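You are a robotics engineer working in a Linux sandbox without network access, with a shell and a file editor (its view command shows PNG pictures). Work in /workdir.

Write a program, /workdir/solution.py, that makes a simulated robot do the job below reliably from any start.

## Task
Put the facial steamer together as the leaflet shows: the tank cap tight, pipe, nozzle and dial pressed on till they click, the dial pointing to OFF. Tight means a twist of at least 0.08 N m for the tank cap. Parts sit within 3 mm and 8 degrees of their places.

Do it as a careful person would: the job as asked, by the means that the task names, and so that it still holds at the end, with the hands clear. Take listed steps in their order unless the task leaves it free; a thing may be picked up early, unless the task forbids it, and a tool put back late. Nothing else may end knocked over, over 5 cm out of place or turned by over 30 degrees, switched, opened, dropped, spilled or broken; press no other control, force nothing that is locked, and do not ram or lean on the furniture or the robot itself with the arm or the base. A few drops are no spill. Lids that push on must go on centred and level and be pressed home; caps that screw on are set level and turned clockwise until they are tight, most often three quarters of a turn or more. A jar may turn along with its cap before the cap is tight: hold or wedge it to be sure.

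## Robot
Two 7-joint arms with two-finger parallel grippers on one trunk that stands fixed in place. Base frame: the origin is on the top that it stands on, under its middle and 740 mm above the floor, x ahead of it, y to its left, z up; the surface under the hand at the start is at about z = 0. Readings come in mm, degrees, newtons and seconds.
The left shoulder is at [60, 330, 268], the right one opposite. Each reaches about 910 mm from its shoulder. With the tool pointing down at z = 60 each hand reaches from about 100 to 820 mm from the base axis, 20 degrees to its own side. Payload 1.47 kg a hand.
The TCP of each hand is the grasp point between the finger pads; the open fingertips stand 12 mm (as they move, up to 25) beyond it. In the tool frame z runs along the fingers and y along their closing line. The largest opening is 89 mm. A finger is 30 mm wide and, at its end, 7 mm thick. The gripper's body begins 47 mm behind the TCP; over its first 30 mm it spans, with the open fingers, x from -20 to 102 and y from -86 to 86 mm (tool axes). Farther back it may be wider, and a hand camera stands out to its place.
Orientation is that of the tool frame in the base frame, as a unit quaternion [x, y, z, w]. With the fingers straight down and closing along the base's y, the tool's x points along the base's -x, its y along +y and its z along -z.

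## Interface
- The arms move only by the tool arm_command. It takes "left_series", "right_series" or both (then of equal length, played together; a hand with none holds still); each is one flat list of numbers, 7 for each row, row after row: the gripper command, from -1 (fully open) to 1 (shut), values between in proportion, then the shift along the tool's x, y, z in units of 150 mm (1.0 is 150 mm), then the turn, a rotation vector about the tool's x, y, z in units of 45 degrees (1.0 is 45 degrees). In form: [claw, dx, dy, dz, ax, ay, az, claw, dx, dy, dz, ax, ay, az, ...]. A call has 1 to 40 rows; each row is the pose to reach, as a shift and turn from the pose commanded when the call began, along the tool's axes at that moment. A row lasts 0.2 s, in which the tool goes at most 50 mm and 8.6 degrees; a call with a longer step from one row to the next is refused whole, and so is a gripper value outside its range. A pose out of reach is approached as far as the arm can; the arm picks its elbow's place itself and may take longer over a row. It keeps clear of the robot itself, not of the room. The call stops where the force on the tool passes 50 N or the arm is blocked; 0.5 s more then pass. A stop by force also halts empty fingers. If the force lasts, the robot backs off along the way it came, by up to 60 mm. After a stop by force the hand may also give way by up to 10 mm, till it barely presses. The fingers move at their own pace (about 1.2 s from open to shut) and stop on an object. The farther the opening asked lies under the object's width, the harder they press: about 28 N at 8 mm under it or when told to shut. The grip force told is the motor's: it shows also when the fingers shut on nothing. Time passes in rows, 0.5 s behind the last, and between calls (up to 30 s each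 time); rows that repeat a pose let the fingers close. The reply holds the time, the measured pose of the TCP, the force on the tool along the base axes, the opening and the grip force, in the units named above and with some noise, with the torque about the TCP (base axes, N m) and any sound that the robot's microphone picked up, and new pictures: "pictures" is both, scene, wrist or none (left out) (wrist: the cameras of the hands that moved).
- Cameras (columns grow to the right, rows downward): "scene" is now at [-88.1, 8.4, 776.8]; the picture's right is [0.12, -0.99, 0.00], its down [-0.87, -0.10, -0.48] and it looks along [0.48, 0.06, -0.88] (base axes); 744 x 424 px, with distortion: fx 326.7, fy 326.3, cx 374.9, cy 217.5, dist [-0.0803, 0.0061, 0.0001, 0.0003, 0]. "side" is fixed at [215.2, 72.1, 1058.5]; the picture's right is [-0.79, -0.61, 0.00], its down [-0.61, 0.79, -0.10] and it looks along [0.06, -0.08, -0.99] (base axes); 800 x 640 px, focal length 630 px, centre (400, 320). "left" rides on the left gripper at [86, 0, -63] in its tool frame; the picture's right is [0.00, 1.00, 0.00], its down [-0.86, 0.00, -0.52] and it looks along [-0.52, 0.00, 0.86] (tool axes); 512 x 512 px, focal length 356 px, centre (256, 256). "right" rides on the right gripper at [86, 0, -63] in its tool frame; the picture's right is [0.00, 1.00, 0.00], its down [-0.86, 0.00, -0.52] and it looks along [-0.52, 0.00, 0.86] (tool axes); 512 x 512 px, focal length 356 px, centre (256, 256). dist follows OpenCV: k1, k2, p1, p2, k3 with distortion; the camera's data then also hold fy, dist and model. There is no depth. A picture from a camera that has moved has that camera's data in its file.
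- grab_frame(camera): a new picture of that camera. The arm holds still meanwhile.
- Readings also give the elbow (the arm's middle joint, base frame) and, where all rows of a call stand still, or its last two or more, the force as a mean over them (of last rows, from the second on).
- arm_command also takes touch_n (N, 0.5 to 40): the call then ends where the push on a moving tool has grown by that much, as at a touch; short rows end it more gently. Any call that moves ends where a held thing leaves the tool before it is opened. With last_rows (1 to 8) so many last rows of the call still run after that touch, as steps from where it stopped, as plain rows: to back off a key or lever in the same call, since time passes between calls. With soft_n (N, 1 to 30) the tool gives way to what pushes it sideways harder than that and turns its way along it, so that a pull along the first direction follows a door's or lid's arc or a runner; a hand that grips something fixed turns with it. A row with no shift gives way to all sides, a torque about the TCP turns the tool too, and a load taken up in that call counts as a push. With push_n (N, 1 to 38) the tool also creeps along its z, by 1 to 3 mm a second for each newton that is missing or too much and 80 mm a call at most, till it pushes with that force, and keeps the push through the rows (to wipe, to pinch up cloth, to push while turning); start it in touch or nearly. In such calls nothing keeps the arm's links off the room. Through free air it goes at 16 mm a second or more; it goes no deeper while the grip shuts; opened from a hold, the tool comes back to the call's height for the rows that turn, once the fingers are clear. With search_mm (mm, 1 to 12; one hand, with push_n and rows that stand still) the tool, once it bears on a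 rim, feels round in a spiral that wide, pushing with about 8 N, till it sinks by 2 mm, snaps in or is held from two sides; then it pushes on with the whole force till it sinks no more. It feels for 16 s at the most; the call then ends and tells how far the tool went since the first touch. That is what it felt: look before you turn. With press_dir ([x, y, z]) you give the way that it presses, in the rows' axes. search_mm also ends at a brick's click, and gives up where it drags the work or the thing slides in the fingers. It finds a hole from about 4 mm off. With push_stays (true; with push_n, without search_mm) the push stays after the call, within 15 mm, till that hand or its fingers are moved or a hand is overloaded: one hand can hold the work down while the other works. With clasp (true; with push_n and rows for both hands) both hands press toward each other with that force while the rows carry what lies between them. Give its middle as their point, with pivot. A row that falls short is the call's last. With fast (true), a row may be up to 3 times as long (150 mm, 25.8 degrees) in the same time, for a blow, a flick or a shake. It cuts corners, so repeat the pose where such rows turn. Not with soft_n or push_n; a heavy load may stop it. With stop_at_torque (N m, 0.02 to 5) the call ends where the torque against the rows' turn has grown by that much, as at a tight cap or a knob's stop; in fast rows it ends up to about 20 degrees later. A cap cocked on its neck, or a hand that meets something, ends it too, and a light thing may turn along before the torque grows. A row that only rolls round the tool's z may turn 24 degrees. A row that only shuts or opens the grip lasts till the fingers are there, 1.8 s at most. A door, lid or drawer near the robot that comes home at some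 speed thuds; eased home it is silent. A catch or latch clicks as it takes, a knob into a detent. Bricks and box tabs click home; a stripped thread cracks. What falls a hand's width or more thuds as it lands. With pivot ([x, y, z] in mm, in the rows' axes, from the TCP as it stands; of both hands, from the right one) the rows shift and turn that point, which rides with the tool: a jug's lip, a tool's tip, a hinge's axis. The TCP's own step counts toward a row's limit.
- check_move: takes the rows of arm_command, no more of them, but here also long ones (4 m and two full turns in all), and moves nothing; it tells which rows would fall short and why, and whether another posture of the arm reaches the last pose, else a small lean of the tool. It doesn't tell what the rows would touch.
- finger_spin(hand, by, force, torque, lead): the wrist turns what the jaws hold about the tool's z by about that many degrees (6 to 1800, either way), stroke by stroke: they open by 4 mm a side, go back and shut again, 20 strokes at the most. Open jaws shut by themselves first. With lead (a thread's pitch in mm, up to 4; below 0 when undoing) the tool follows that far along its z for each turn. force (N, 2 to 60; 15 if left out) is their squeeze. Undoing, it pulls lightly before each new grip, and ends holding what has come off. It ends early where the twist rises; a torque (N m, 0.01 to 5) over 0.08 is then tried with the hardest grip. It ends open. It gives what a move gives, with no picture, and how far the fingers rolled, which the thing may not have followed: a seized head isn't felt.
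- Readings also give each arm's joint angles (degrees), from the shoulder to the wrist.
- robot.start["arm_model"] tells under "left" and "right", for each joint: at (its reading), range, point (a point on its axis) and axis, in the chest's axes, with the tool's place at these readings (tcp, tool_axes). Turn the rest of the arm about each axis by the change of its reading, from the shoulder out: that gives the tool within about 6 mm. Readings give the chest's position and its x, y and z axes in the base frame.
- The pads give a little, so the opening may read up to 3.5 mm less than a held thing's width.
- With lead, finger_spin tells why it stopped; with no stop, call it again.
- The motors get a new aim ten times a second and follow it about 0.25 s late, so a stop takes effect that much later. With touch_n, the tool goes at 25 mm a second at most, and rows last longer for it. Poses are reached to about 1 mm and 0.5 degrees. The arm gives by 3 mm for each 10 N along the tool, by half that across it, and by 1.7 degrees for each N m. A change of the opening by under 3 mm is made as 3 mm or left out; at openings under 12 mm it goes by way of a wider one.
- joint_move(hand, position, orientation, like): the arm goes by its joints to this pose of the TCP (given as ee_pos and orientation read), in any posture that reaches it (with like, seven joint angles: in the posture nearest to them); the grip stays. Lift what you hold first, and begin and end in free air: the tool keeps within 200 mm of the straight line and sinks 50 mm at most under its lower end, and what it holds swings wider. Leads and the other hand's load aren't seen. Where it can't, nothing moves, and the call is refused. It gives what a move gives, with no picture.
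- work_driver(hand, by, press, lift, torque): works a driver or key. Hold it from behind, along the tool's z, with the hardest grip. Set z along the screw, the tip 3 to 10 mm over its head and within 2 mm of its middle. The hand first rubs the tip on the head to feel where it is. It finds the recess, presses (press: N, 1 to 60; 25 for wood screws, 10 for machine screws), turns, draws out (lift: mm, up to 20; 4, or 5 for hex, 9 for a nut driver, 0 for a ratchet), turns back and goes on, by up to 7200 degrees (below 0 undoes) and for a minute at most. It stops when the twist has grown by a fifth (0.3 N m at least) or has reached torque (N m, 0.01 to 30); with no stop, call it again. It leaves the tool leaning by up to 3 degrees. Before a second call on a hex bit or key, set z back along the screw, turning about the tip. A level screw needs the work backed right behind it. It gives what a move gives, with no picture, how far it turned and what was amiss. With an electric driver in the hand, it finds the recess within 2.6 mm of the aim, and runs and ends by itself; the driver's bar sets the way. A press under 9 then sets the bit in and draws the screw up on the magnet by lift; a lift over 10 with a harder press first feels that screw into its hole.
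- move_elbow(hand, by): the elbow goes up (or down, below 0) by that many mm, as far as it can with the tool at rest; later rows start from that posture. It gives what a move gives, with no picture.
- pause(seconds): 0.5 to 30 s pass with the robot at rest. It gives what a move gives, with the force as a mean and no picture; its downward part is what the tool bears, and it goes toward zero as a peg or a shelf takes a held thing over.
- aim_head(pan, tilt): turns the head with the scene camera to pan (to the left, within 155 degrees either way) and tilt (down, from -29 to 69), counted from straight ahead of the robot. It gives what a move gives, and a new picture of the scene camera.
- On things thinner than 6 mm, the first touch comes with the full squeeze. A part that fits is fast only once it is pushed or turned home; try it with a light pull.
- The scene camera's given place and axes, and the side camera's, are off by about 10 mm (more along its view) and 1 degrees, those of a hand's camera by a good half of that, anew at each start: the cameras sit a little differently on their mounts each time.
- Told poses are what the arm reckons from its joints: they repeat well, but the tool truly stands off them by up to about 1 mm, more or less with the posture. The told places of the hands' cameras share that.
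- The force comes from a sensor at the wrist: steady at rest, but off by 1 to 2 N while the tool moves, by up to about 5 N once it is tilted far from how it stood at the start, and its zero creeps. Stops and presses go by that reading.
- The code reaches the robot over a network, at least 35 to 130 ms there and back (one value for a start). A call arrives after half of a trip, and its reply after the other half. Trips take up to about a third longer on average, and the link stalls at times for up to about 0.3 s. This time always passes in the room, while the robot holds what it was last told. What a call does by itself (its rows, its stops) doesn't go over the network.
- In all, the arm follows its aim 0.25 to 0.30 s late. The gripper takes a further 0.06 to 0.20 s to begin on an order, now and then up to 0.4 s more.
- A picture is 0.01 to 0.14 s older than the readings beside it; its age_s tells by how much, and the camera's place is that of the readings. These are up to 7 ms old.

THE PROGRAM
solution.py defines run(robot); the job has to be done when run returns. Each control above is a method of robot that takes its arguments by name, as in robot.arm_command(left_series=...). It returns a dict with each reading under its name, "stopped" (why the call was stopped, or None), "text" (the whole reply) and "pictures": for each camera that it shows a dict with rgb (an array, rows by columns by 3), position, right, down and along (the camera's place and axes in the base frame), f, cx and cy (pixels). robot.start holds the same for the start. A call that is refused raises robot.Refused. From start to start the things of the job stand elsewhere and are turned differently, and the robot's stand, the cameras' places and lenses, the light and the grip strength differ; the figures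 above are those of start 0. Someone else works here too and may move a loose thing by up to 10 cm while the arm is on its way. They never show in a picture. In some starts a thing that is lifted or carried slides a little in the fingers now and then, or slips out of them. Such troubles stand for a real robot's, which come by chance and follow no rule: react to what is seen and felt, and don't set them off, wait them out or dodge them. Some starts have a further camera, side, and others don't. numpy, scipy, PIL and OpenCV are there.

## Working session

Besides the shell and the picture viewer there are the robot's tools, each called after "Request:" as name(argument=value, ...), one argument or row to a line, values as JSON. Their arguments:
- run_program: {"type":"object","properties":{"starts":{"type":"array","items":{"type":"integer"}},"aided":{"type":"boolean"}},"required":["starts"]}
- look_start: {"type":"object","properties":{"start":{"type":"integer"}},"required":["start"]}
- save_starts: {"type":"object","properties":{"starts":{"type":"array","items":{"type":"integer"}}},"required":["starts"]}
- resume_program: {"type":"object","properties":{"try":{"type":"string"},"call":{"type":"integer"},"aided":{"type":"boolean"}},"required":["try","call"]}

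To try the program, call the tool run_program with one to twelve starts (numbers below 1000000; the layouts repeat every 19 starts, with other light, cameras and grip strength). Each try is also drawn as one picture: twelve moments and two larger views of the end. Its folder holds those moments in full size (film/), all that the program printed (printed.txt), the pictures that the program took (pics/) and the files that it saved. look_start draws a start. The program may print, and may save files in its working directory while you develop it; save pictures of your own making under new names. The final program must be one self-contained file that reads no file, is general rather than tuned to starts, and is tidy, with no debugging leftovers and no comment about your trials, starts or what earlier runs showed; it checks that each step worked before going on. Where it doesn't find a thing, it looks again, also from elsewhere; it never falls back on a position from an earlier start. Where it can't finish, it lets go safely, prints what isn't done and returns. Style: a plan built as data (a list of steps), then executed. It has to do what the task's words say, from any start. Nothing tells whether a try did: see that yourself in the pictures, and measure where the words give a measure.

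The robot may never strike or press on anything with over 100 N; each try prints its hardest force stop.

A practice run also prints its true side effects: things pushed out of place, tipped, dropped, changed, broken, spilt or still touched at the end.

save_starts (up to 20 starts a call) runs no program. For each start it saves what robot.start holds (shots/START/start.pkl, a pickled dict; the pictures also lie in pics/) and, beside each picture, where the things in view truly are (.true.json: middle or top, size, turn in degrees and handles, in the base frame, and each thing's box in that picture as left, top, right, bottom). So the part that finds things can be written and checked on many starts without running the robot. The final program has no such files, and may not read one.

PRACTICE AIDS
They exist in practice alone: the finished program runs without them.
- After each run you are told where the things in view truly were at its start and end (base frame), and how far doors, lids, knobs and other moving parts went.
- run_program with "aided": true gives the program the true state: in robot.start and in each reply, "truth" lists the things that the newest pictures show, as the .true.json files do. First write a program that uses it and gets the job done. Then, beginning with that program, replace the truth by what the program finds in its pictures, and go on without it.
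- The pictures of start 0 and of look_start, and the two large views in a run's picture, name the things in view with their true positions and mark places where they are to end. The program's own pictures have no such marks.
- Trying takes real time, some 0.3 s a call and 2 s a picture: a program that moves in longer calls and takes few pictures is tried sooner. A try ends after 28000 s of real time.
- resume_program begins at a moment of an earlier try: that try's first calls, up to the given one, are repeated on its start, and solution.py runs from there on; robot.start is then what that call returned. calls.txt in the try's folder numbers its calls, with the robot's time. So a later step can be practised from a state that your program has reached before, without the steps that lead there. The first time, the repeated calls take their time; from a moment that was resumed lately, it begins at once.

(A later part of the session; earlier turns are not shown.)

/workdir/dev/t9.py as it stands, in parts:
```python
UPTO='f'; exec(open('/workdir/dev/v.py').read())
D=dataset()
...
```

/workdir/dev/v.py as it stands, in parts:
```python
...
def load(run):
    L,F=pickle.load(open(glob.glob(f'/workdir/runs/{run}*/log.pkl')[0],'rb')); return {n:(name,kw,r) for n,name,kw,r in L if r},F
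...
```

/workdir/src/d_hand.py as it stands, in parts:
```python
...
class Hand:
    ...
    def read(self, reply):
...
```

```bash
cd /workdir && cat dev/old_f_work.py dev/old_g_plan.py
```

```text
# ----------------------------------------------------------------------------
# Getting ready
# ----------------------------------------------------------------------------

HEAD_AIMS = ((0, 63), (-30, 63), (30, 63), (0, 45))
WORK_AREA = (280, -60)
CALIBRATION_VIEWS = (  # the TCP's height, the wrist's angle, and how far to the side of the body the camera looks
    (175, -80, 35), (175, 80, -35), (130, 0, 45), (130, 0, -45))
UNTRUE_LIFTS, UNTRUE_SLACK = (-12, 0, 12), (10, 10, 10, 1, 1, 5)


def park_both(bench, _=None):
    for hand in bench.hands:
        hand.rise(LOOKOUT)
    for hand in bench.hands:
        bench.park(hand)


def body_guesses(bench):
    """Poses at which the head camera makes out the body, the likeliest of each picture first."""
    for pan, tilt in HEAD_AIMS:
        park_both(bench)
        view = View(bench.robot.aim_head(pan=pan, tilt=tilt)["pictures"]["scene"])
        spots = patch(WORK_AREA, 420, 5)
        spots = spots[np.abs(spots[:, 0] - WORK_AREA[0]) < 200]
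        sightings = [refine(view, BODY.solids, guess, [], (20, 20, 10, 0, 0, 10), 4)
                     for guess in scan(view, BODY, rests(BODY, 9), spots, 5, 3)]
        yield from (s.pose for s in sorted(sightings, key=lambda s: -s.support) if s.support > LIKELY)


def shot_of_body(bench, goal, reach, sweep):
    """One of the shots that solve_mount takes; None if the hand does not get there or does not see the body."""
    hand = bench.hand
    if not hand.reaches(goal):
        return None
    hand.move(goal)
    view = hand.look()
    found = bench.scan_body(view, shifted(bench.body, -UP * bench.body[2, 3]), reach, sweep, UNTRUE_LIFTS, UNTRUE_SLACK)
    if found is None:
        return None
    bench.body = upright(*found.pose[:2, 3], 0, bearing(found.pose[:, 0]))
    return view, hand.wrist, hand.own_scene(), found.pose


def calibrate(bench, hand):
    """Finds how a hand's camera sits on its wrist, from views of the body all round."""
    bench.use(hand)
    for _ in range(3):
        hand.rise(LOOKOUT)
        shots = [shot_of_body(bench, hand.overlooking(bench.body[:3, 3] + UP * DECK, LOOKOUT), ASTRAY + 20, 45)]
        for height, wrist, aside in CALIBRATION_VIEWS if shots[0] else ():
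            goal = hand.overlooking(bench.body[:3, 3] + UP * DECK, height, wrist) @ pose((0, aside, 0))
            shots.append(shot_of_body(bench, goal, 30, 8))
        shots = [shot for shot in shots if shot]
        if not shots:
            return
        if len(shots) >= 4:
            mount, body, support = solve_mount(shots, hand.mount)
            if support > SURE:
                hand.mount, hand.calibrated, bench.body = mount, True, body
                return


def find_body(bench, _):
    """Finds the body, and sets the camera of each hand that is near enough to work on it."""
    for guess in body_guesses(bench):
        bench.body = guess
        for hand in bench.hands:
            if np.linalg.norm(guess[:2, 3] - hand.shoulder[:2]) < 500 and not hand.calibrated:
                calibrate(bench, hand)
        if any(hand.calibrated for hand in bench.hands):
            return
    raise Trouble("the body is not to be seen")


def find_parts(bench, _):
    bench.search(bench.tray_places())


# ----------------------------------------------------------------------------
# Choosing how the hand comes at a place
# ----------------------------------------------------------------------------

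LEANS = (0, -8, 8, -15, 15, -22, 22)
SIGHT_LINE = segment(np.array([CAMERA_OFFSET, 0, -CAMERA_HEIGHT]), np.array([40.0, 0, -15]), 4)[0]


class Approach:
    """Rates poses of the hand at one place, among the things round it."""

    def __init__(self, bench, centre, opening, without, wrist=0.0):
        self.bench, self.hand, self.wrist = bench, bench.hand, wrist
        self.relief = Relief(bench.scene(*without), centre)
        self.skin = hand_skin(opening)
        self.reached = {}

    def cost(self, tool):
        wrist = self.hand.wrist_angle(tool)
        room = self.relief.room(apply(tool, self.skin)) if abs(wrist) <= WRIST_LIMIT else 0
        if room == 0:
            return math.inf
        blind = self.relief.room(apply(tool, SIGHT_LINE)) < 10
        lean = 180 - tilt_of(tool)
        return 60 / room + 4 * blind + 0.25 * lean + ((wrist - self.wrist) / 80) ** 2

    def in_reach(self, tool):
        key = tuple(np.round(tool, 2).ravel())
        if key not in self.reached:
            self.reached[key] = self.hand.reaches(self.bench.above(self.hand.tool), self.bench.above(tool), tool)
        return self.reached[key]

    def cheapest(self, tools, tries=25):
        """The pose with the least cost that the arm reaches, and that cost."""
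        for cost, tool in sorted(((self.cost(tool), tool) for tool in tools), key=lambda item: item[0])[:tries]:
            if cost < math.inf and self.in_reach(tool):
                return tool, cost
        return None, math.inf


def seat_approach(bench, part):
    wrist = STROKE if part is CAP else 0.0
    centre = apply(bench.body, SEATS[part].spot)
    return Approach(bench, centre, part.width + FINGER_ROOM, [part] + bench.stack(part), wrist)


def seated(bench, part, grip):
    """The tool's poses with which a part in this grip is home."""
    spins = (0,) if SEATS[part].aimed else range(0, 360, 15)
    return [bench.body @ SEATS[part].pose() @ upright(0, 0, 0, spin) @ grip for spin in spins]


def choose_grip(bench, part):
    """The tool's pose on a loose part with which a hand can both take it and set it on its seat."""
    where, seat = bench.loose[part], apply(bench.body, SEATS[part].spot)
    for hand in bench.nearest_hands(where[:3, 3], seat, seat):
        bench.use(hand)
        taking, setting = Approach(bench, where[:3, 3], part.width + FINGER_ROOM, [part]), seat_approach(bench, part)
        options = []
        for lean in LEANS:
            grips = [gripping(part, yaw, lean) for yaw in part.yaws]
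            to_set = [min(map(setting.cost, seated(bench, part, grip))) for grip in grips[:None if SEATS[part].aimed else 1]]
            options += zip(np.add([taking.cost(where @ grip) for grip in grips], to_set), grips)
        for cost, grip in sorted(options, key=lambda option: option[0])[:40]:
            if cost < math.inf and taking.in_reach(where @ grip):
                if setting.cheapest(seated(bench, part, grip))[0] is not None:
                    return grip
    raise Trouble(f"no hand can take the {part.name} to its seat")


# ----------------------------------------------------------------------------
# Taking a part and setting it on
# ----------------------------------------------------------------------------

SQUEEZE = 10.0  # how much narrower than a part the fingers are told to shut
FEEL_RADII = (0, 0.4, 0.7, 0.9, 1.1, 1.3, 1.5, 1.7, 1.9)


def come_over(bench, part):
    """Brings the open hand close over a loose part; returns the grip to take, or None if things have moved."""
    if part not in bench.loose:
        bench.search([bench.hand.tool[:3, 3] * (1, 1, 0)] + bench.tray_places() + [bench.body[:3, 3]])
    known = dict(bench.loose)
    grip = choose_grip(bench, part)
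    hand = bench.hand
    hand.opening = part.width + FINGER_ROOM
    bench.fly(known[part] @ grip)
    for near in (False, True):
        if near:
            goal = shifted(bench.loose[part] @ grip, UP * (part.height - part.grip + 18))
            hand.move(goal)
        if not bench.track_round(hand.look(), part):
            del bench.loose[part]
            return None
        if not all(alike(where, bench.loose[other], 5, 12 if other is part else 360) for other, where in known.items()):
            return None
    return grip


def take(bench, part):
    if bench.hand.part is part:
        return
    for _ in range(5):
        grip = come_over(bench, part)
        if grip is not None:
            break
    else:
        raise Trouble(f"the {part.name} does not show where it was")
    hand, goal = bench.hand, bench.loose[part] @ grip
    hand.settle(shifted(goal, UP * (part.height - part.grip + 5)))
    if hand.feel(hand.tool[2, 3] - goal[2, 3], force=6, shift=4):
        raise Trouble(f"the fingers met something beside the {part.name}")
    hand.set_opening(part.width - SQUEEZE)
    if abs(hand.width - part.width) > 3:
        raise Trouble(f"the fingers did not close on the {part.name}")
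    held = inverse(hand.tool) @ bench.loose.pop(part)
    held[1, 3] = 0  # the jaws have centred it
    hand.part, hand.held, hand.clicked = part, held, False
    if hand.feel(-15, force=10, shift=5):
        bench.loose[part] = goal @ held
        hand.let_go()
        raise Trouble(f"the {part.name} does not lift")


def see_held(bench, view):
    """Brings the pose of the part in the fingers up to date: it may have slid or swung between the pads."""
    hand = bench.hand
    part, where = hand.part, hand.tool @ hand.held
    fingers = placed(finger_solids(hand.width), hand.tool)
    still = refine(view, part.solids, where, fingers, (0.5, 0.5, 0, 0, 0, 0), 4)
    if part is DIAL:
        hand.held = hand.held @ upright(0, 0, 0, mark_offset(view, still.pose) or 0)


def see_seat(bench, view, part):
    """The pose of a part's seat, moved to where the top of what it goes on is seen."""
    seat, stack = bench.body @ SEATS[part].pose(), bench.stack(part)
    if part in (TANK, ) or not stack:
        return seat
    solids = [solid for other in stack for solid in fixed(other.solids, bench.mounted[other])]
    found = refine(view, solids, bench.body, bench.scene(*stack) + bench.hand.own_scene(), (1, 1, 0, 0, 0, 0), 3)
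    return found.pose @ SEATS[part].pose() if found.support > LIKELY and gap(found.pose, bench.body) < 3 else seat


def bring(bench, part):
    """Carries the held part to just over its seat, in line with it."""
    hand, seat = bench.hand, SEATS[part]
    hover = max(seat.mouth, bench.top(bench.stack(part))) - seat.foot
    for _ in range(4):
        home, _ = seat_approach(bench, part).cheapest(seated(bench, part, inverse(hand.held)))
        if home is None:
            raise Trouble(f"the hand cannot set the {part.name} on its seat")
        spin = inverse(bench.body @ seat.pose()) @ home @ hand.held
        bench.fly(home)
        if not bench.see_body(hand.look()):
            continue
        hand.move(shifted(bench.body @ seat.pose() @ spin @ inverse(hand.held), UP * (hover + 14)))
        view = hand.look()
        see_held(bench, view)
        if bench.see_body(view):
            hand.settle(shifted(see_seat(bench, view, part) @ spin @ inverse(hand.held), UP * (hover + 3)))
            return
    raise Trouble("the body does not stay where it is")


def foot_height(hand):
    return (hand.tool @ hand.held)[2, 3]


def insert(bench, part):
    """Lowers the held part into its seat; where it meets the rim, it is lifted and tried a little to the side."""
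    hand, seat, start = bench.hand, SEATS[part], bench.hand.aim
    for k, radius in enumerate(FEEL_RADII):
        if radius:
            hand.move(shifted(start, heading(137.5 * k) * radius))
        hand.feel(foot_height(hand) - seat.foot + 2, force=3)
        line = hand.tool
        for force in sorted({6, seat.push}):
            if force == 6 or foot_height(hand) < seat.mouth - 0.5:
                hand.push(force, line)
        if foot_height(hand) < seat.mouth - 1.2:
            return
    hand.move(start)
    raise Trouble(f"the {part.name} does not enter its seat")


def release(bench, part):
    """Lets go of a part on its seat, and looks whether it stands there."""
    hand, seat = bench.hand, SEATS[part]
    bench.mounted[part] = seat.pose(max(foot_height(hand), seat.foot))
    hand.let_go()
    hand.move(shifted(hand.tool, UP * (part.height - part.grip + 15)))
    view = hand.look()
    if not bench.see_body(view):
        raise Trouble("the body has moved")
    found = refine(view, part.solids, bench.body @ bench.mounted[part], bench.scene(part) + hand.own_scene(),
                   (1, 1, 0.1, 0, 0, 3 if part.period else 0), 4)
    if part is DIAL:
        mark_offset(view, found.pose)


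def press_home(bench, part):
    """Feels with the fingertips how high a mounted part stands, and presses it down until it is home."""
    hand, seat = bench.hand, SEATS[part]
    home = bench.body @ seat.pose()
    proud = bench.mounted[part][2, 3] - seat.foot + 5
    tools = [shifted(home @ pressing(part, yaw, lean), UP * proud) for yaw in part.yaws for lean in LEANS]
    start, _ = Approach(bench, home[:3, 3], part.hollow, [], hand.wrist_angle(hand.tool)).cheapest(tools)
    if start is None:
        raise Trouble(f"the hand cannot press on the {part.name}")
    if not alike(start, hand.tool, 40, 10):
        bench.fly(start)
    hand.set_opening(part.hollow)
    hand.settle(start)
    level = start[2, 3] - proud
    if not hand.feel(proud + 4):
        raise Trouble(f"the {part.name} is not on its seat")
    for force in (6, 13, 20, 26, 32, 38):
        hand.push(force, start)
        if hand.tool[2, 3] - level < 1.5 and (hand.clicked or not seat.clicks):
            break
    else:
        raise Trouble(f"the {part.name} does not go home")
    bench.mounted[part] = seat.pose()
    hand.move(shifted(hand.tool, UP * 20))


# ----------------------------------------------------------------------------
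# The tank's cap
# ----------------------------------------------------------------------------

STROKE = 125.0      # the wrist's angle at either end of a stroke
SCREW_PUSH = 8.0
WEDGE_MOMENT = 0.6  # N m; tips the tank against its well so that it cannot turn along
TIGHT = 0.16        # N m


def twist_clockwise(hand, angle, step=20.0):
    count = math.ceil(angle / step)
    turns = [hand.aim @ upright(0, 0, 0, angle * (k + 1) / count) for k in range(count)]
    hand.play(turns + turns[-1:] * 2, push_n=SCREW_PUSH)


def turn_stroke(bench, _=None):
    """Turns the held cap as far as the wrist goes; tells whether it went down its thread all the way."""
    hand = bench.hand
    angle, before = hand.wrist_angle(hand.tool) + STROKE, hand.tool[2, 3]
    while angle > 20 and not hand.reaches(hand.aim @ upright(0, 0, 0, angle)):
        angle -= 20
    twist_clockwise(hand, angle)
    return before - hand.tool[2, 3] > 0.6 * 3 * angle / 360


def regrip_cap(bench, wrist):
    """Takes the mounted cap anew, with the wrist turned back."""
    hand = bench.hand
    cap = bench.body @ bench.mounted[CAP]
    tools = [cap @ gripping(CAP, yaw, 0) for yaw in CAP.yaws]
    goal, _ = Approach(bench, cap[:3, 3], CAP.width + FINGER_ROOM, [CAP, TANK], wrist).cheapest(tools)
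    if goal is None:
        raise Trouble("the hand cannot take the cap")
    hand.opening = CAP.width + FINGER_ROOM
    hand.move(shifted(goal, UP * 20))
    hand.settle(goal)
    hand.set_opening(CAP.width - SQUEEZE)
    hand.part, hand.held = CAP, inverse(hand.tool) @ cap
    zero = hand.force, hand.torque
    hand.push(SCREW_PUSH)
    return zero


def leave_cap(bench):
    hand = bench.hand
    bench.mounted[CAP] = SEATS[CAP].pose(max(foot_height(hand), SEATS[CAP].foot))
    hand.let_go()
    hand.move(shifted(hand.tool, UP * 20))


def screw_down(bench, _):
    for _ in range(6):
        regrip_cap(bench, STROKE)
        sank = turn_stroke(bench)
        leave_cap(bench)
        if not sank or bench.mounted[CAP][2, 3] < SEATS[CAP].foot + 0.3:
            return


def tighten(bench, _):
    """Wedges the tank in its well by tipping it, and turns the cap until the twist is enough."""
    hand = bench.hand
    force, torque = regrip_cap(bench, 90)
    foot = apply(bench.body, SEATS[TANK].pose()[:3, 3])
    inward = (bench.body[:3, 3] - foot) * (1, 1, 0)
    axis = np.cross(UP, inward / np.linalg.norm(inward))

    def tipped(angle):
        return pose(foot) @ pose(turn=axis * angle) @ pose(-foot) @ hand.aim

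    tip = 0
    while tip < 10 and -(hand.torque - torque + np.cross(hand.tool[:3, 3] - foot, hand.force - force) / 1000) @ axis < WEDGE_MOMENT:
        hand.play([tipped(1)] * 4, push_n=SCREW_PUSH)
        tip += 1
    twist = turned = 0
    while twist < TIGHT and turned < 170:
        angle = 9 if twist < 0.09 else 4
        twist_clockwise(hand, angle, 5)
        twist, turned = -(hand.torque - torque) @ hand.tool[:3, 2], turned + angle
    hand.play([tipped(-tip * (k + 1) / 4) for k in range(4)])
    leave_cap(bench)
    if twist < TIGHT:
        raise Trouble("the cap is not yet tight")
    bench.mounted[CAP] = SEATS[CAP].pose()


# ----------------------------------------------------------------------------
# The plan
# ----------------------------------------------------------------------------

@dataclass(frozen=True)
class Step:
    aim: str
    part: Thing
    actions: tuple


MOUNT = (take, bring, insert, release, press_home)
PLAN = [
    Step("find the body", BODY, (find_body,)),
    Step("find the parts", TRAY, (find_parts,)),
    Step("put the filter in its seat", FILTER, MOUNT),
    Step("put the tank over the filter", TANK, MOUNT),
    Step("start the cap on the tank", CAP, (take, bring, insert, turn_stroke, release)),
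    Step("screw the cap tight", CAP, (screw_down, tighten)),
    Step("click the pipe into its socket", PIPE, MOUNT),
    Step("put the basket in the pipe", BASKET, MOUNT),
    Step("put the wick in the basket", WICK, MOUNT),
    Step("click the nozzle onto the pipe", NOZZLE, MOUNT),
    Step("click the dial on, pointing to OFF", DIAL, MOUNT),
    Step("take the hands away", BODY, (park_both,)),
]


ATTEMPTS = 3


def back_off(bench, step):
    """After trouble: takes the hand up and away, and makes no claim about a part that is not known to be home."""
    hand, part = bench.hand, step.part
    if hand.part in bench.mounted:
        hand.let_go()
    elif part is not CAP and part in bench.mounted:
        bench.loose[part] = bench.body @ bench.mounted.pop(part)
    hand.rise(bench.above(hand.tool)[2, 3])


def carry_out(bench, step):
    for _ in range(ATTEMPTS):
        try:
            for action in step.actions:
                action(bench, step.part)
            return True
        except Trouble as trouble:
            print(f"Trying to {step.aim}: {trouble}.")
            back_off(bench, step)
    return False


def run(robot):
    bench = Bench(robot)
    for number, step in enumerate(PLAN):
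        if not carry_out(bench, step):
            print("Not done: " + "; ".join(left.aim for left in PLAN[number:]) + ".")
            return
    print("The steamer is put together.")
```

```bash
cd /workdir && cat dev/wrap.py dev/build.py dev/h_drop.py
```

```text
# ---- DEV WRAPPER ----
import sys as _sys, pickle as _pk, time as _time, traceback as _tb
np.set_printoptions(precision=1, suppress=True, linewidth=220)
_NAMES={'steamer body':BODY,'charcoal filter':FILTER,'water tank':TANK,'tank cap':CAP,'steam pipe':PIPE,'aroma basket':BASKET,'aroma wick':WICK,'swivel nozzle':NOZZLE,'dial knob':DIAL}
_BY={t.name:t for t in _NAMES.values()}
_TRUTH={}; _LOG=[]; _FITS=[]; _STATES={}; _P=[None]
def _tpose(t):
    p=upright(t['centre'][0],t['centre'][1],t['foot_top_z'][0],t['yaw'])
    return p@pose((0,9,0)) if 'nozzle' in t['name'] else p
def _who(skip=2):
    f=_sys._getframe(skip); o=[]
    while f and f.f_code.co_name not in('run','_run'):
        n=f.f_code.co_name
        if not n.startswith(('_','<')) and n not in('play','call','carry_out'): o.append(n)
        f=f.f_back
    return '>'.join(reversed(o))
class _Proxy:
    def __init__(s,robot): s.r=robot; s.n=_RESUME[0] if _RESUME else 0; s.start=robot.start; s.Refused=robot.Refused; s.keep('start',{},robot.start); s.bench=None
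    def keep(s,name,kw,rep):
        for t in rep.get('truth') or []:
            if t['name'] in _NAMES: _TRUTH[_NAMES[t['name']]]=t
        r=dict(rep); r['pictures']={k:{**p,'rgb':cv2.imencode('.png',np.asarray(p['rgb']),[16,1])[1]} for k,p in (rep.get('pictures') or {}).items()}
        _LOG.append((s.n,name,kw,r))
    def __getattr__(s,name):
        def call(**kw):
            try: rep=getattr(s.r,name)(**kw)
            except s.Refused as e:
                print('   REFUSED',name,_who(),str(e)[:200]); _LOG.append((s.n,name,kw,None)); raise
            s.n+=1
            s.keep(name,kw,rep)
            if name=='check_move':
                if 'short' in rep['text']: print('   check',_who(),rep['text'][:110])
                elif not _STATES.get('okay'): _STATES['okay']=1; print('   check ok text:',rep['text'][:200])
                return rep
            side=next((k[:-7] for k in kw if k.endswith('_series')),kw.get('camera',kw.get('hand')))
            if side in('left','right'):
                T=pose(rep[side+'_ee_pos'],Rotation.from_quat(rep[side+'_orientation']).as_rotvec(degrees=True))
                extra=[l[:130] for l in rep['text'].split('\n') if not l.startswith(('left','right','chest','head','t:'))]
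                if kw.get('pictures'): print('%d LOOK %s %s %s'%(s.n,side[0],_who(),T[:3,3]))
                else: print('%d t%.0f %s %s %s yaw%.0f j7 %.0f F%s T%s w%.1f'%(s.n,rep['t'],side[0],_who(),T[:3,3],yaw_of(T),rep[side+'_joint angles'][6],np.array(rep.get(side+'_mean force',rep[side+'_force'])),rep[side+'_ft_torque'],rep[side+'_width']),{k:v for k,v in kw.items() if k in('push_n','search_mm')} or '',extra or '')
            else: print(s.n,name,kw)
            return rep
        return call
_refine=refine
def refine(view,solids,guess,others,slack,reach=5.0,axes=ORIGIN):
    r=_refine(view,solids,guess,others,slack,reach,axes)
    th=next((t for t in _NAMES.values() if t.solids is solids),BODY if solids[0] is BODY.solids[0] else None)
    who=_who().split('>')[-3:]
    e=''
    if th in _TRUTH:
        g=_tpose(_TRUTH[th]); e='err%s'%(r.pose-g)[:3,3]+(' %.1f'%wrap(bearing(r.pose[:,0])-bearing(g[:,0])) if th.period or th is DIAL else '')+(' TILT%d'%_TRUTH[th]['tilt'] if _TRUTH[th]['tilt'] else '')
    print('      fit %s %s %.2f/%.2f at%s moved%s %s'%(th.name if th else solids[0].tint,'>'.join(who),r.support,r.shown,r.pose[:3,3],(r.pose-guess)[:3,3],e))
    _FITS.append((_P[0].n,th and th.name,who,view.camera,[(type(s).__name__,vars(s)) for s in solids],guess,[(type(s).__name__,vars(s),w) for s,w in others],slack,reach,axes,r.pose,r.support,r.shown,_TRUTH.get(th)))
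    return r
_solve=solve_mount
def solve_mount(shots,mount):
    m,b,s=_solve(shots,mount); d=inverse(mount)@m
    print('   MOUNT',d[:3,3],turn_of(d).round(2).tolist(),'support %.2f'%s,'body err',(b-_tpose(_TRUTH[BODY]))[:2,3] if BODY in _TRUTH else b[:2,3])
    return m,b,s
_mark=mark_offset
def mark_offset(view,dial):
    m=_mark(view,dial)
    print('      mark',m if m is None else 'dial yaw %.1f'%wrap(bearing(dial[:,0])+m),'true',_TRUTH.get(DIAL,{}).get('yaw'))
    return m
def _plain(v):
    if isinstance(v,Thing): return ('thing',v.name)
    if isinstance(v,Hand): return ('hand',v.side)
    if isinstance(v,np.ndarray): return ('array',v.tolist())
    if isinstance(v,dict): return ('dict',[(_plain(k),_plain(x)) for k,x in v.items()])
    if isinstance(v,(list,set)): return (type(v).__name__,[_plain(x) for x in v])
    return ('raw',v.item() if isinstance(v,np.generic) else v)
def _unplain(v,b):
    k,x=v
    return {'thing':lambda:_BY[x],'hand':lambda:b.hands[x=='right'],'array':lambda:np.array(x),'dict':lambda:{_unplain(p,b):_unplain(q,b) for p,q in x},'list':lambda:[_unplain(p,b) for p in x],'set':lambda:{_unplain(p,b) for p in x},'raw':lambda:x}[k]()
def _state(b): return [{k:_plain(v) for k,v in vars(o).items() if k not in('robot','hands')} for o in (b,*b.hands)]
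def _restore(b,st):
    for o,d in zip((b,*b.hands),st):
        for k,v in d.items(): setattr(o,k,_unplain(v,b))
_init=Bench.__init__
def _init2(b,robot):
    _init(b,robot); robot.bench=b
    if _RESUME: _restore(b,_RESUME[3])
Bench.__init__=_init2
def _traced(i,j,f):
    def _g(bench,part):
        _STATES[i,j,_P[0].n]=_state(bench)
        print('== step %d.%d %s %s (call %d, cpu %.0f)'%(i,j,f.__name__,part.name,_P[0].n,_time.process_time()))
        if _TRUTH.get(part): print('      truth',_TRUTH[part]['centre'],_TRUTH[part]['yaw'],_TRUTH[part]['tilt'],_TRUTH[part]['foot_top_z'])
        return f(bench,part)
    return _g
PLAN[:]=[Step(s.aim,s.part,tuple(_traced(i,j,f) for j,f in enumerate(s.actions) if not _RESUME or (i,j)>=_RESUME[1:3])) for i,s in enumerate(PLAN) if (not _RESUME or i>=_RESUME[1]) and i<=_UNTIL]
_run=run
def run(robot):
    _P[0]=p=_Proxy(robot)
    try:
        if _HOOK: _HOOK(p)
        else: _run(p)
    except Exception: print(_tb.format_exc()[-1500:])
    finally:
        _pk.dump((_LOG,_FITS),open('log.pkl','wb')); _pk.dump(_STATES,open('states.pkl','wb'))
        print('END calls',p.n,'cpu %.0f'%_time.process_time())
        if _PAD: print(' '*2600)
        if _PAD: print('TROUBLES',_TROUBLES)
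_TROUBLES=[]
def _tinit(self,*a):
    Exception.__init__(self,*a); _TROUBLES.append((_P[0].n,a[0])); print('!! TROUBLE',a[0])
Trouble.__init__=_tinit
"""build.py final | [until=N] [resume=RUN:step.action[:call]] [hook=file]"""
import sys,glob,pickle,ast
src=''.join(open(f).read() for f in sorted(glob.glob('/workdir/src/*.py')))
o=dict(a.split('=') for a in sys.argv[1:] if '=' in a)
if 'final' not in sys.argv:
    res=None
    if 'resume' in o:
        run,ij,*c=o['resume'].split(':'); i,j=map(int,ij.split('.'))
        st=pickle.load(open(glob.glob(f'/workdir/runs/{run}*/states.pkl')[0],'rb'))
        k=[k for k in st if k[:2]==(i,j) and (not c or k[2]==int(c[0]))][0]; res=(k[2],i,j,st[k]); print('resume at call',k[2])
    src+='\n_RESUME=%r\n_UNTIL=%d\n_PAD=%d\n_HOOK=None\n'%(res,int(o.get('until',99)),int(o.get('pad',0)))+open('/workdir/dev/wrap.py').read()
    if 'hook' in o: src+=open(o['hook']).read()
ast.parse(src); open('/workdir/solution.py','w').write(src)
print(len(src.splitlines()),'lines')

def _HOOK(p):
    b=Bench(p); find_body(b,None)
    try: find_parts(b,None)
    except Trouble: pass
    rng=np.random.default_rng(int(abs(p.start['left_ee_pos'][0])*10))
    for part in (FILTER,TANK,CAP,DIAL,PIPE,BASKET,WICK,NOZZLE):
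        try:
            b.loose={q:_tpose(_TRUTH[q]) for q in PARTS if q in _TRUTH and _TRUTH[q]['tilt']<3}
            if part not in b.loose: print('DROP skip',part.name,_TRUTH.get(part)); continue
            take(b,part); h=b.hand
            home,_=seat_approach(b,part).cheapest(seated(b,part,inverse(h.held)))
            if home is None: home=seated(b,part,inverse(h.held))[0]
            top=shifted(h.tool,UP*(min(295,160+h.hang())-h.tool[2,3])); goal=shifted(home,UP*(top[2,3]-home[2,3]))
            u=rng.uniform(-.6,.8)
            if u>0: h.move(top); rows=h.route(h.aim,goal); k=int(u*len(rows))
            else: rows=h.route(h.aim,top); k=int(-u/.6*len(rows))
            rows=rows+rows[-1:]*3
            ser=np.array(h.series(rows)[h.side+'_series']).reshape(-1,7); h.opening=part.width+FINGER_ROOM
            ser[max(k-1,0):,0]=1-2*h.opening/FULL_OPENING
            h.part=None; rep=p.arm_command(**{h.side+'_series':ser.ravel().tolist()}); h.read(rep); h.aim=h.tool
            at=(rows[k]@h.held)[:3,3]; p.pause(seconds=4)
            b.overlook(at*(1,1,0),LOOKOUT); p.grab_frame(camera='scene')
            t=_TRUTH[part]; print('DROP',part.name,'from',at,'->',t['centre'],'yaw',t['yaw'],'tilt',t['tilt'],t['foot_top_z'],'dist %.0f'%np.linalg.norm(at[:2]-t['centre'][:2]))
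            c=np.array(t['centre'])
            for z,w in ((LOOKOUT,60),(200,0),(200,-70)):
                b.overlook(c,z,w)
        except Trouble as e:
            b.hand.part=None; b.hand.set_opening(60); b.hand.rise(280)
    for q in PARTS: t=_TRUTH[q]; print('FINAL',q.name,t['centre'],t['yaw'],t['tilt'],t['foot_top_z'])
```

```bash
cd /workdir && ls runs | tr '\n' ' '; cat dev/v.py; grep -v "fit \|check " runs/021_start5/printed.txt | cut -c1-190 | sed -n '60,330p' | grep -A14 "== step [3789]\.[234]\|== step 10\.[234]" | head -170
```

```text
002_start0 003_start0 004_start0 004_start14 004_start2 005_start14 006_start10 006_start13 006_start16 006_start3 007_start10 008_start3 009_start3 010_start3 011_start3 012_start3 013_start3 014_start3 015_start3 016_start3 017_start3 018_start3 019_start3 020_start3 021_start0 021_start1 021_start10 021_start11 021_start13 021_start14 021_start16 021_start2 021_start4 021_start5 021_start6 021_start9 022_start11 023_start11 023_start12 023_start15 023_start18 023_start7 023_start8 import sys, pickle, time, json, glob
for f in sorted(glob.glob('/workdir/src/[a-%s]_*.py'%globals().get('UPTO','z'))): exec(open(f).read())
np.set_printoptions(precision=1, suppress=True, linewidth=200)
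NAMES={'steamer body':BODY,'charcoal filter':FILTER,'water tank':TANK,'tank cap':CAP,'steam pipe':PIPE,'aroma basket':BASKET,'aroma wick':WICK,'swivel nozzle':NOZZLE,'dial knob':DIAL,'left steamer tray':TRAY,'right steamer tray':TRAY}
BY={t.name:t for t in NAMES.values()}
def true_pose(t):
    p=upright(t['centre'][0],t['centre'][1],t['foot_top_z'][0],t['yaw'])
    if 'nozzle' in t['name']: p=p@pose((0,9,0))
    return p
def rgb_of(view): return np.clip(view.colours@np.linalg.inv(CHANNELS.T),0,255)
def tool_of(rep,side):
    T=np.eye(4); T[:3,:3]=Rotation.from_quat(rep[side+'_orientation']).as_matrix(); T[:3,3]=rep[side+'_ee_pos']; return T
def own(rep,side): return placed(fingers(rep[side+'_width']),tool_of(rep,side))
def load(run):
    L,F=pickle.load(open(glob.glob(f'/workdir/runs/{run}*/log.pkl')[0],'rb')); return {n:(name,kw,r) for n,name,kw,r in L if r},F
def pic_of(rep):
    p=dict(next(iter(rep['pictures'].values()))); p['rgb']=cv2.imdecode(p['rgb'],1); return p
def view_of(L,n,cam,white=1.0):
    rep=L[n][2]; side=next(iter(rep['pictures'])); return View(pic_of(rep),cam,white,own(rep,side) if side!='scene' else ())
def crop(v,model,where,others=(),size=260,half=None,dots=True,gamma=.7):
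    u=v.project(apply(where,skin_of(model,5))); c=(u.min(0)+u.max(0))/2; half=half or (u.max(0)-u.min(0)).max()*.62
    S=size/2/half; M=np.array([[-S,0,size/2+S*c[0]],[0,-S,size/2+S*c[1]]])
    im=cv2.warpAffine(np.clip(255*(rgb_of(v)[:,:,::-1]/255)**gamma,0,255).astype(np.uint8),M,(size,size),flags=cv2.INTER_CUBIC)
    if dots:
        m=Match(v,model,where,others)
        for q,h,r in zip(v.project(apply(where,m.shape.points))@M[:,:2].T+M[:,2],m.hits,m.shape.rim):
            cv2.circle(im,tuple(int(x) for x in np.round(q)),1,((0,255,0) if r else (255,255,0)) if h>.5 else ((0,0,255) if r else (255,0,255)),-1)
    return im
def sheet(ims,cols,f='/workdir/dev/a.png'):
    ims=ims+[ims[0]*0]*(-len(ims)%cols); cv2.imwrite(f,np.vstack([np.hstack(ims[k:k+cols]) for k in range(0,len(ims),cols)]))
def label(im,t): cv2.putText(im,t,(3,12),0,.42,(0,0,0),3); cv2.putText(im,t,(3,12),0,.42,(0,255,255),1); return im
def dataset(): return pickle.load(open('/workdir/dev/set.pkl','rb'))
def view_d(d):
    p=dict(d['pic']); p['rgb']=cv2.imdecode(p['rgb'],1); return View(p,d['cam'],d['white'],placed(fingers(d['width']),d['tool']))
TN={t.name:k for k,t in NAMES.items()}
== step 3.2 insert tank (call 104, cpu 57)
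      truth [267.0, 116.0, 127.0] -148.0 0 [78.0, 176.0]
105 t199 l insert>feel [267.8 114.5 118. ] yaw-223 j7 -14 F[-0.2  0.3  0.3] T[-0.03, 0.0, 0.0] w51.7  ["stopped in row 24 (left hand): the force on the tool changed by as much as was asked; 
106 t201 l insert>push [267.8 114.4 118. ] yaw-223 j7 -14 F[-2.2  2.2  5.5] T[-0.08, 0.12, 0.02] w51.7 {'push_n': 6} 
107 t203 l insert>push [267.8 114.5 118. ] yaw-223 j7 -14 F[-0.7  1.   7.2] T[-0.03, 0.07, 0.07] w51.7 {'push_n': 8.0} 
== step 3.3 release tank (call 107, cpu 57)
      truth [268.0, 115.0, 94.0] -148.0 0 [45.0, 143.0]
108 t205 l release>let_go>set_opening [267.7 114.6 118. ] yaw-223 j7 -14 F[-0.1  0.3  0.1] T[-0.07, -0.01, 0.01] w64.4  
109 t206 l release>move [267.8 114.9 181.7] yaw-223 j7 -14 F[-0.2  0.2 -0.1] T[-0.05, -0.03, 0.0] w64.4  
110 LOOK l release>look [267.8 114.8 181.6]
== step 3.4 press_home tank (call 110, cpu 57)
      truth [268.0, 115.0, 94.0] -148.0 0 [45.0, 143.0]
112 t210 l press_home>set_opening [267.8 114.8 181.5] yaw-223 j7 -14 F[-0.1  0.2  0. ] T[-0.05, -0.01, 0.01] w0.0  
113 t211 l press_home>settle>move [267.5 115.6 172.7] yaw-223 j7 -15 F[-0.2  0.2  0. ] T[-0.04, -0.03, 0.01] w0.0  
114 t213 l press_home>feel [267.6 115.  167.5] yaw-223 j7 -15 F[-0.3  0.5  0.6] T[-0.05, -0.01, 0.01] w0.0  ["stopped in row 7 (left hand): the force on the tool changed by as much as was as
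115 t215 l press_home>push [267.8 114.8 167.5] yaw-223 j7 -15 F[-1.8  2.1  6. ] T[0.06, 0.05, 0.01] w0.0 {'push_n': 6} 
116 t216 l press_home>move [266.9 115.  187.8] yaw-224 j7 -15 F[-0.1  0.1 -0.1] T[-0.03, -0.03, 0.01] w0.0  
== step 4.0 take cap (call 116, cpu 57)
      truth [225.0, 242.0, 13.0] -90.0 0 [4.0, 21.0]
120 t217 l take>come_over>fly>rise>move [266.9 114.7 200.8] yaw-224 j7 -15 F[-0.1  0.2  0. ] T[-0.05, -0.02, 0.0] w49.1  
121 t220 l take>come_over>fly>move [226.3 242.6 201. ] yaw75 j7 -79 F[-0.1  0.1  0.1] T[-0.02, -0.02, 0.01] w49.1  
122 LOOK l take>come_over>look [226.5 242.5 201.1]
      mark dial yaw -148.2 true -150.0
123 t223 l take>come_over>move [225.5 242.1  64. ] yaw75 j7 -31 F[-0.1  0.  -0.1] T[-0.02, -0.02, 0.01] w49.1  
124 LOOK l take>come_over>look [225.4 242.1  63.9]
--
== step 7.2 insert basket (call 266, cpu 63)
      truth [269.0, 29.0, 162.0] -60.0 0 [148.0, 176.0]
267 t416 r insert>feel [269.9  28.9 170.8] yaw-119 j7 -3 F[ 0.4 -0.4  0.4] T[0.05, 0.09, 0.01] w28.8  ["stopped in row 16 (right hand): the force on the tool changed by as much as was asked;
268 t418 r insert>push [270.   29.  170.8] yaw-119 j7 -3 F[-1.2 -1.1  5.5] T[-0.04, 0.07, 0.0] w28.8 {'push_n': 6} 
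269 t420 r insert>push [269.9  29.  170.8] yaw-119 j7 -3 F[-0.1 -1.1  8.2] T[-0.03, 0.06, 0.02] w28.8 {'push_n': 8.0} 
== step 7.3 release basket (call 269, cpu 63)
      truth [270.0, 30.0, 141.0] -60.0 0 [127.0, 155.0]
270 t422 r release>let_go>set_opening [269.8  28.8 170.8] yaw-119 j7 -3 F[ 0.3 -0.1  0.1] T[0.01, 0.06, 0.01] w41.9  
271 t422 r release>move [269.3  28.8 193.7] yaw-119 j7 -3 F[0.4 0.  0. ] T[0.01, 0.06, 0.0] w41.9  
272 LOOK r release>look [269.2  28.8 193.4]
== step 7.4 press_home basket (call 272, cpu 63)
      truth [270.0, 29.0, 141.0] -60.0 0 [127.0, 155.0]
274 t426 r press_home>set_opening [269.2  28.8 193.4] yaw-119 j7 -3 F[ 0.3 -0.1 -0.1] T[0.02, 0.06, 0.0] w0.0  
275 t427 r press_home>settle>move [268.7  28.  183.6] yaw-119 j7 -3 F[0.  0.2 0.4] T[-0.04, 0.0, 0.0] w0.0  
276 t428 r press_home>settle>move [268.7  29.  183.3] yaw-119 j7 -3 F[0.  0.  0.4] T[-0.01, 0.0, 0.01] w0.0  
277 t430 r press_home>feel [269.1  29.2 179.4] yaw-119 j7 -3 F[-0.1 -0.4  0.8] T[0.0, 0.05, 0.01] w0.0  ["stopped in row 6 (right hand): the force on the tool changed by as much as was asked
278 t432 r press_home>push [269.2  29.1 179.4] yaw-119 j7 -3 F[-1.3 -1.1  5.3] T[-0.03, 0.1, 0.01] w0.0 {'push_n': 6} 
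279 t432 r press_home>move [269.3  28.9 198.4] yaw-119 j7 -4 F[0.1 0.1 0.3] T[-0.01, 0.03, 0.0] w0.0  
== step 8.0 take wick (call 279, cpu 63)
      truth [289.0, -185.0, 23.0] -76.0 0 [4.0, 41.0]
282 t434 r take>come_over>fly>rise>move [269.6  28.4 212.9] yaw-119 j7 -4 F[ 0.4 -0.1 -0.2] T[0.02, 0.06, 0.01] w24.8  
283 t436 r take>come_over>fly>move [ 288.6 -185.2  212.4] yaw-135 j7 -14 F[-0.2  0.   0. ] T[0.0, 0.0, 0.02] w24.8  
284 LOOK r take>come_over>look [ 288.7 -185.2  212.6]
285 t439 r take>come_over>move [ 288.6 -185.1   84.1] yaw-135 j7 -14 F[0.1 0.  0.2] T[-0.02, 0.02, 0.01] w24.8  
286 LOOK r take>come_over>look [ 288.5 -185.2   84.2]
--
== step 8.2 insert wick (call 297, cpu 65)
      truth [269.0, 28.0, 176.0] -59.0 0 [158.0, 195.0]
298 t458 r insert>feel [269.2  28.7 181.6] yaw-119 j7 -4 F[0.  0.  0.6] T[-0.02, 0.02, 0.01] w12.1  ["stopped in row 20 (right hand): the force on the tool changed by as much as was asked; t
299 t460 r insert>push [269.7  28.9 181.5] yaw-119 j7 -5 F[-0.9 -0.5  5.4] T[0.0, 0.09, 0.02] w12.1 {'push_n': 6} 
300 t462 r insert>push [269.7  28.9 181.5] yaw-118 j7 -4 F[ 0.1 -0.6  8.1] T[-0.05, 0.08, 0.02] w12.1 {'push_n': 8.0} 
== step 8.3 release wick (call 300, cpu 65)
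      truth [269.0, 29.0, 149.0] -59.0 0 [130.0, 167.0]
301 t464 r release>let_go>set_opening [269.5  28.7 181.5] yaw-118 j7 -4 F[ 0.2  0.1 -0. ] T[-0.01, 0.04, 0.01] w24.8  
302 t465 r release>move [269.9  28.6 206.5] yaw-119 j7 -5 F[ 0.2 -0.2  0. ] T[0.03, 0.05, 0.01] w24.8  
303 LOOK r release>look [269.7  28.6 206.2]
== step 8.4 press_home wick (call 303, cpu 65)
      truth [269.0, 29.0, 149.0] -59.0 0 [130.0, 167.0]
305 t468 r press_home>set_opening [269.7  28.6 206.2] yaw-118 j7 -5 F[ 0.1 -0.1  0. ] T[0.01, 0.02, 0.01] w0.0  
306 t469 r press_home>settle>move [269.5  28.2 195.4] yaw-119 j7 -4 F[0.2 0.  0.2] T[0.0, 0.04, 0.01] w0.0  
307 t470 r press_home>settle>move [269.5  28.3 195.6] yaw-119 j7 -4 F[0.3 0.1 0.3] T[-0.01, 0.05, 0.01] w0.0  
308 t472 r press_home>feel [269.8  29.2 191.3] yaw-119 j7 -4 F[0.5 0.2 0. ] T[-0.03, 0.08, 0.0] w0.0  ["stopped in row 6 (right hand): the force on the tool changed by as much as was asked; 
309 t474 r press_home>push [270.2  29.4 191.2] yaw-119 j7 -4 F[-0.5 -0.5  5.6] T[-0.09, 0.1, 0.0] w0.0 {'push_n': 6} 
310 t475 r press_home>move [269.7  28.8 210.2] yaw-119 j7 -4 F[ 0.2 -0.1  0.1] T[0.01, 0.05, 0.01] w0.0  
== step 9.0 take nozzle (call 310, cpu 65)
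      truth [294.0, -259.0, 41.0] -56.0 0 [4.0, 78.0]
313 t476 r take>come_over>fly>rise>move [269.7  28.4 224.1] yaw-118 j7 -5 F[ 0.2 -0.3 -0.3] T[0.05, 0.03, 0.02] w51.1  
314 t479 r take>come_over>fly>move [ 302.5 -255.8  224. ] yaw-146 j7 -14 F[0.3 0.1 0.1] T[-0.01, 0.05, 0.01] w53.6  
315 LOOK r take>come_over>look [ 302.7 -255.4  224.1]
316 t481 r take>come_over>move [ 301.4 -253.9  112.2] yaw-147 j7 -13 F[0.2 0.2 0.1] T[-0.02, 0.04, 0.02] w53.6  
```

```bash
cd /workdir; ls src src_v1; grep -n -A22 "def play" src_v1/d_*.py; grep -n -A7 "def let_go\|def set_opening\|def settle" src_v1/d_*.py; grep -n "DIAL:" src_v1/b_*.py; python - <<'E'
UPTO='f'
exec(open('/workdir/dev/v.py').read())
L,F=load('021_start5')
for n in (106,107,108,109):
    name,kw,r=L[n]; print(n,{k:(np.array(v).reshape(-1,7)[-1]*[1,150,150,150,45,45,45]).round(1).tolist() if k.endswith('series') else v for k,v in kw.items()}); print('   ',r['text'][:420].replace('\n',' | '))
E
```

```text
src:
a_geom.py
b_things.py
c_vision.py
d_hand.py
e_bench.py
f_find.py

src_v1:
a_geom.py
b_things.py
c_vision.py
d_hand.py
e_bench.py
f_work.py
g_plan.py
109:    def play(self, poses, **options):
110-        """Runs rows through these poses, and keeps track of the commanded pose, which the robot does not tell."""
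111-        reply = self.robot.arm_command(**self.series(poses), **options)
112-        self.read(reply)
113-        goal = poses[-1]
114-        if "push_n" in options:
115-            self.aim = shifted(goal, UP * (self.tool[2, 3] - GIVE_DOWN * self.force[2] - goal[2, 3]))
116-        elif goal is not self.aim:
117-            on_goal = alike(goal, self.tool, 1.5, 1.5) and not self.stopped
118-            self.aim = shifted(goal, 0.3 * (self.tool - goal)[:3, 3]) if on_goal else self.tool
119-        if self.part and abs(self.width - self.part.width) > 4:
120-            name, self.part = self.part.name, None
121-            raise Trouble(f"the {name} left the fingers")
122-        return reply
123-
124-    def move(self, goal, within=3.0):
125-        for _ in range(3):
126-            poses = self.route(self.aim, goal) + [goal]
127-            for first in range(0, len(poses), 20):
128-                self.play(poses[first:first + 20])
129-                if self.stopped:
130-                    raise Trouble(f"the {self.side} hand was stopped on its way")
131-            if alike(goal, self.tool, within, 1.5):
136:    def settle(self, goal):
137-        self.move(goal, within=1.0)
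138-
139-    def rise(self, height):
140-        if self.tool[2, 3] < height - 3:
141-            self.move(shifted(self.tool, UP * (height - self.tool[2, 3])), within=8)
142-
143-    def feel(self, drop, force=4.0, shift=1.5):
--
149:    def set_opening(self, opening):
150-        self.opening = opening
151-        self.play([self.aim] * 3)
152-
153:    def let_go(self):
154-        self.part = None
155-        self.set_opening(min(self.width + FINGER_ROOM, FULL_OPENING))
156-
157-    def push(self, force, line=None, **options):
158-        """Presses straight down. The arm bends outward under the load; given a pose, it is kept over that."""
159-        aside = np.zeros(3)
160-        if line is not None and self.force[2] > 3:
87:    DIAL: Seat(SHAFT, 45, 56, clicks=True, aimed=True),
106 {'left_series': [0.1, -0.0, 0.0, 0.0, 0.0, -0.0, 0.0], 'push_n': 6, 'press_dir': [0.0036928545765879455, 0.0092971867253393, 0.9999499613201006]}
    t: 201.3 | left_ee_pos: [267.8, 114.4, 118.0] | left_orientation: [0.929, -0.369, 0.0, -0.005] | left_force: [-2.3, 2.3, 5.8] | left_mean force: [-2.18, 2.21, 5.46] | left_ft_torque: [-0.08, 0.12, 0.02] | left_width: 51.7 | left_finger_force: 22.3 | left_joint angles: [12.3, -28.4, 36.0, 158.8, 21.8, 47.1, -13.7] | left_elbow: [-45.9, 321.0, 546.3] | right_ee_pos: [297.2, -425.3, 330.1] | right_orientation: [0.982, -0.191, 0.0, 0.0] | right
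107 {'left_series': [0.1, -1.6, -0.1, 0.0, 0.0, -0.0, 0.0], 'push_n': 8.0, 'press_dir': [0.0036928545765879455, 0.0092971867253393, 0.9999499613201006]}
    t: 203.3 | left_ee_pos: [267.8, 114.5, 118.0] | left_orientation: [0.929, -0.369, 0.001, -0.004] | left_force: [-0.1, 1.1, 5.8] | left_mean force: [-0.65, 1.03, 7.17] | left_ft_torque: [-0.03, 0.07, 0.07] | left_width: 51.7 | left_finger_force: 22.8 | left_joint angles: [12.4, -28.5, 36.0, 159.0, 21.8, 46.9, -13.7] | left_elbow: [-46.9, 322.0, 546.2] | right_ee_pos: [297.2, -425.3, 330.1] | right_orientation: [0.982, -0.191, 0.0, 0.0] | rig
108 {'left_series': [-0.5, -0.0, 0.0, 0.0, 0.0, -0.0, 0.0]}
    t: 205.3 | left_ee_pos: [267.7, 114.6, 118.0] | left_orientation: [0.929, -0.369, 0.001, -0.004] | left_force: [0.0, 0.3, 0.0] | left_mean force: [-0.11, 0.3, 0.08] | left_ft_torque: [-0.07, -0.01, 0.01] | left_width: 64.4 | left_finger_force: 0.0 | left_joint angles: [12.4, -28.5, 36.0, 158.9, 21.8, 47.0, -13.7] | left_elbow: [-46.9, 322.0, 546.2] | right_ee_pos: [297.2, -425.3, 330.1] | right_orientation: [0.982, -0.191, 0.0, 0.0] | right
109 {'left_series': [-0.5, 1.2, -0.5, -66.6, -0.1, 0.1, -0.0]}
    t: 206.5 | left_ee_pos: [267.8, 114.9, 181.7] | left_orientation: [0.929, -0.369, -0.001, -0.002] | left_force: [-0.2, 0.2, -0.1] | left_ft_torque: [-0.05, -0.03, 0.0] | left_width: 64.4 | left_finger_force: 0.0 | left_joint angles: [13.3, -36.2, 30.7, 152.8, 19.9, 61.1, -14.4] | left_elbow: [-78.8, 335.0, 530.9] | right_ee_pos: [297.2, -425.3, 330.1] | right_orientation: [0.982, -0.191, 0.0, 0.0] | right_force: [0.5, 0.4, -0.3] | right_ft_
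```

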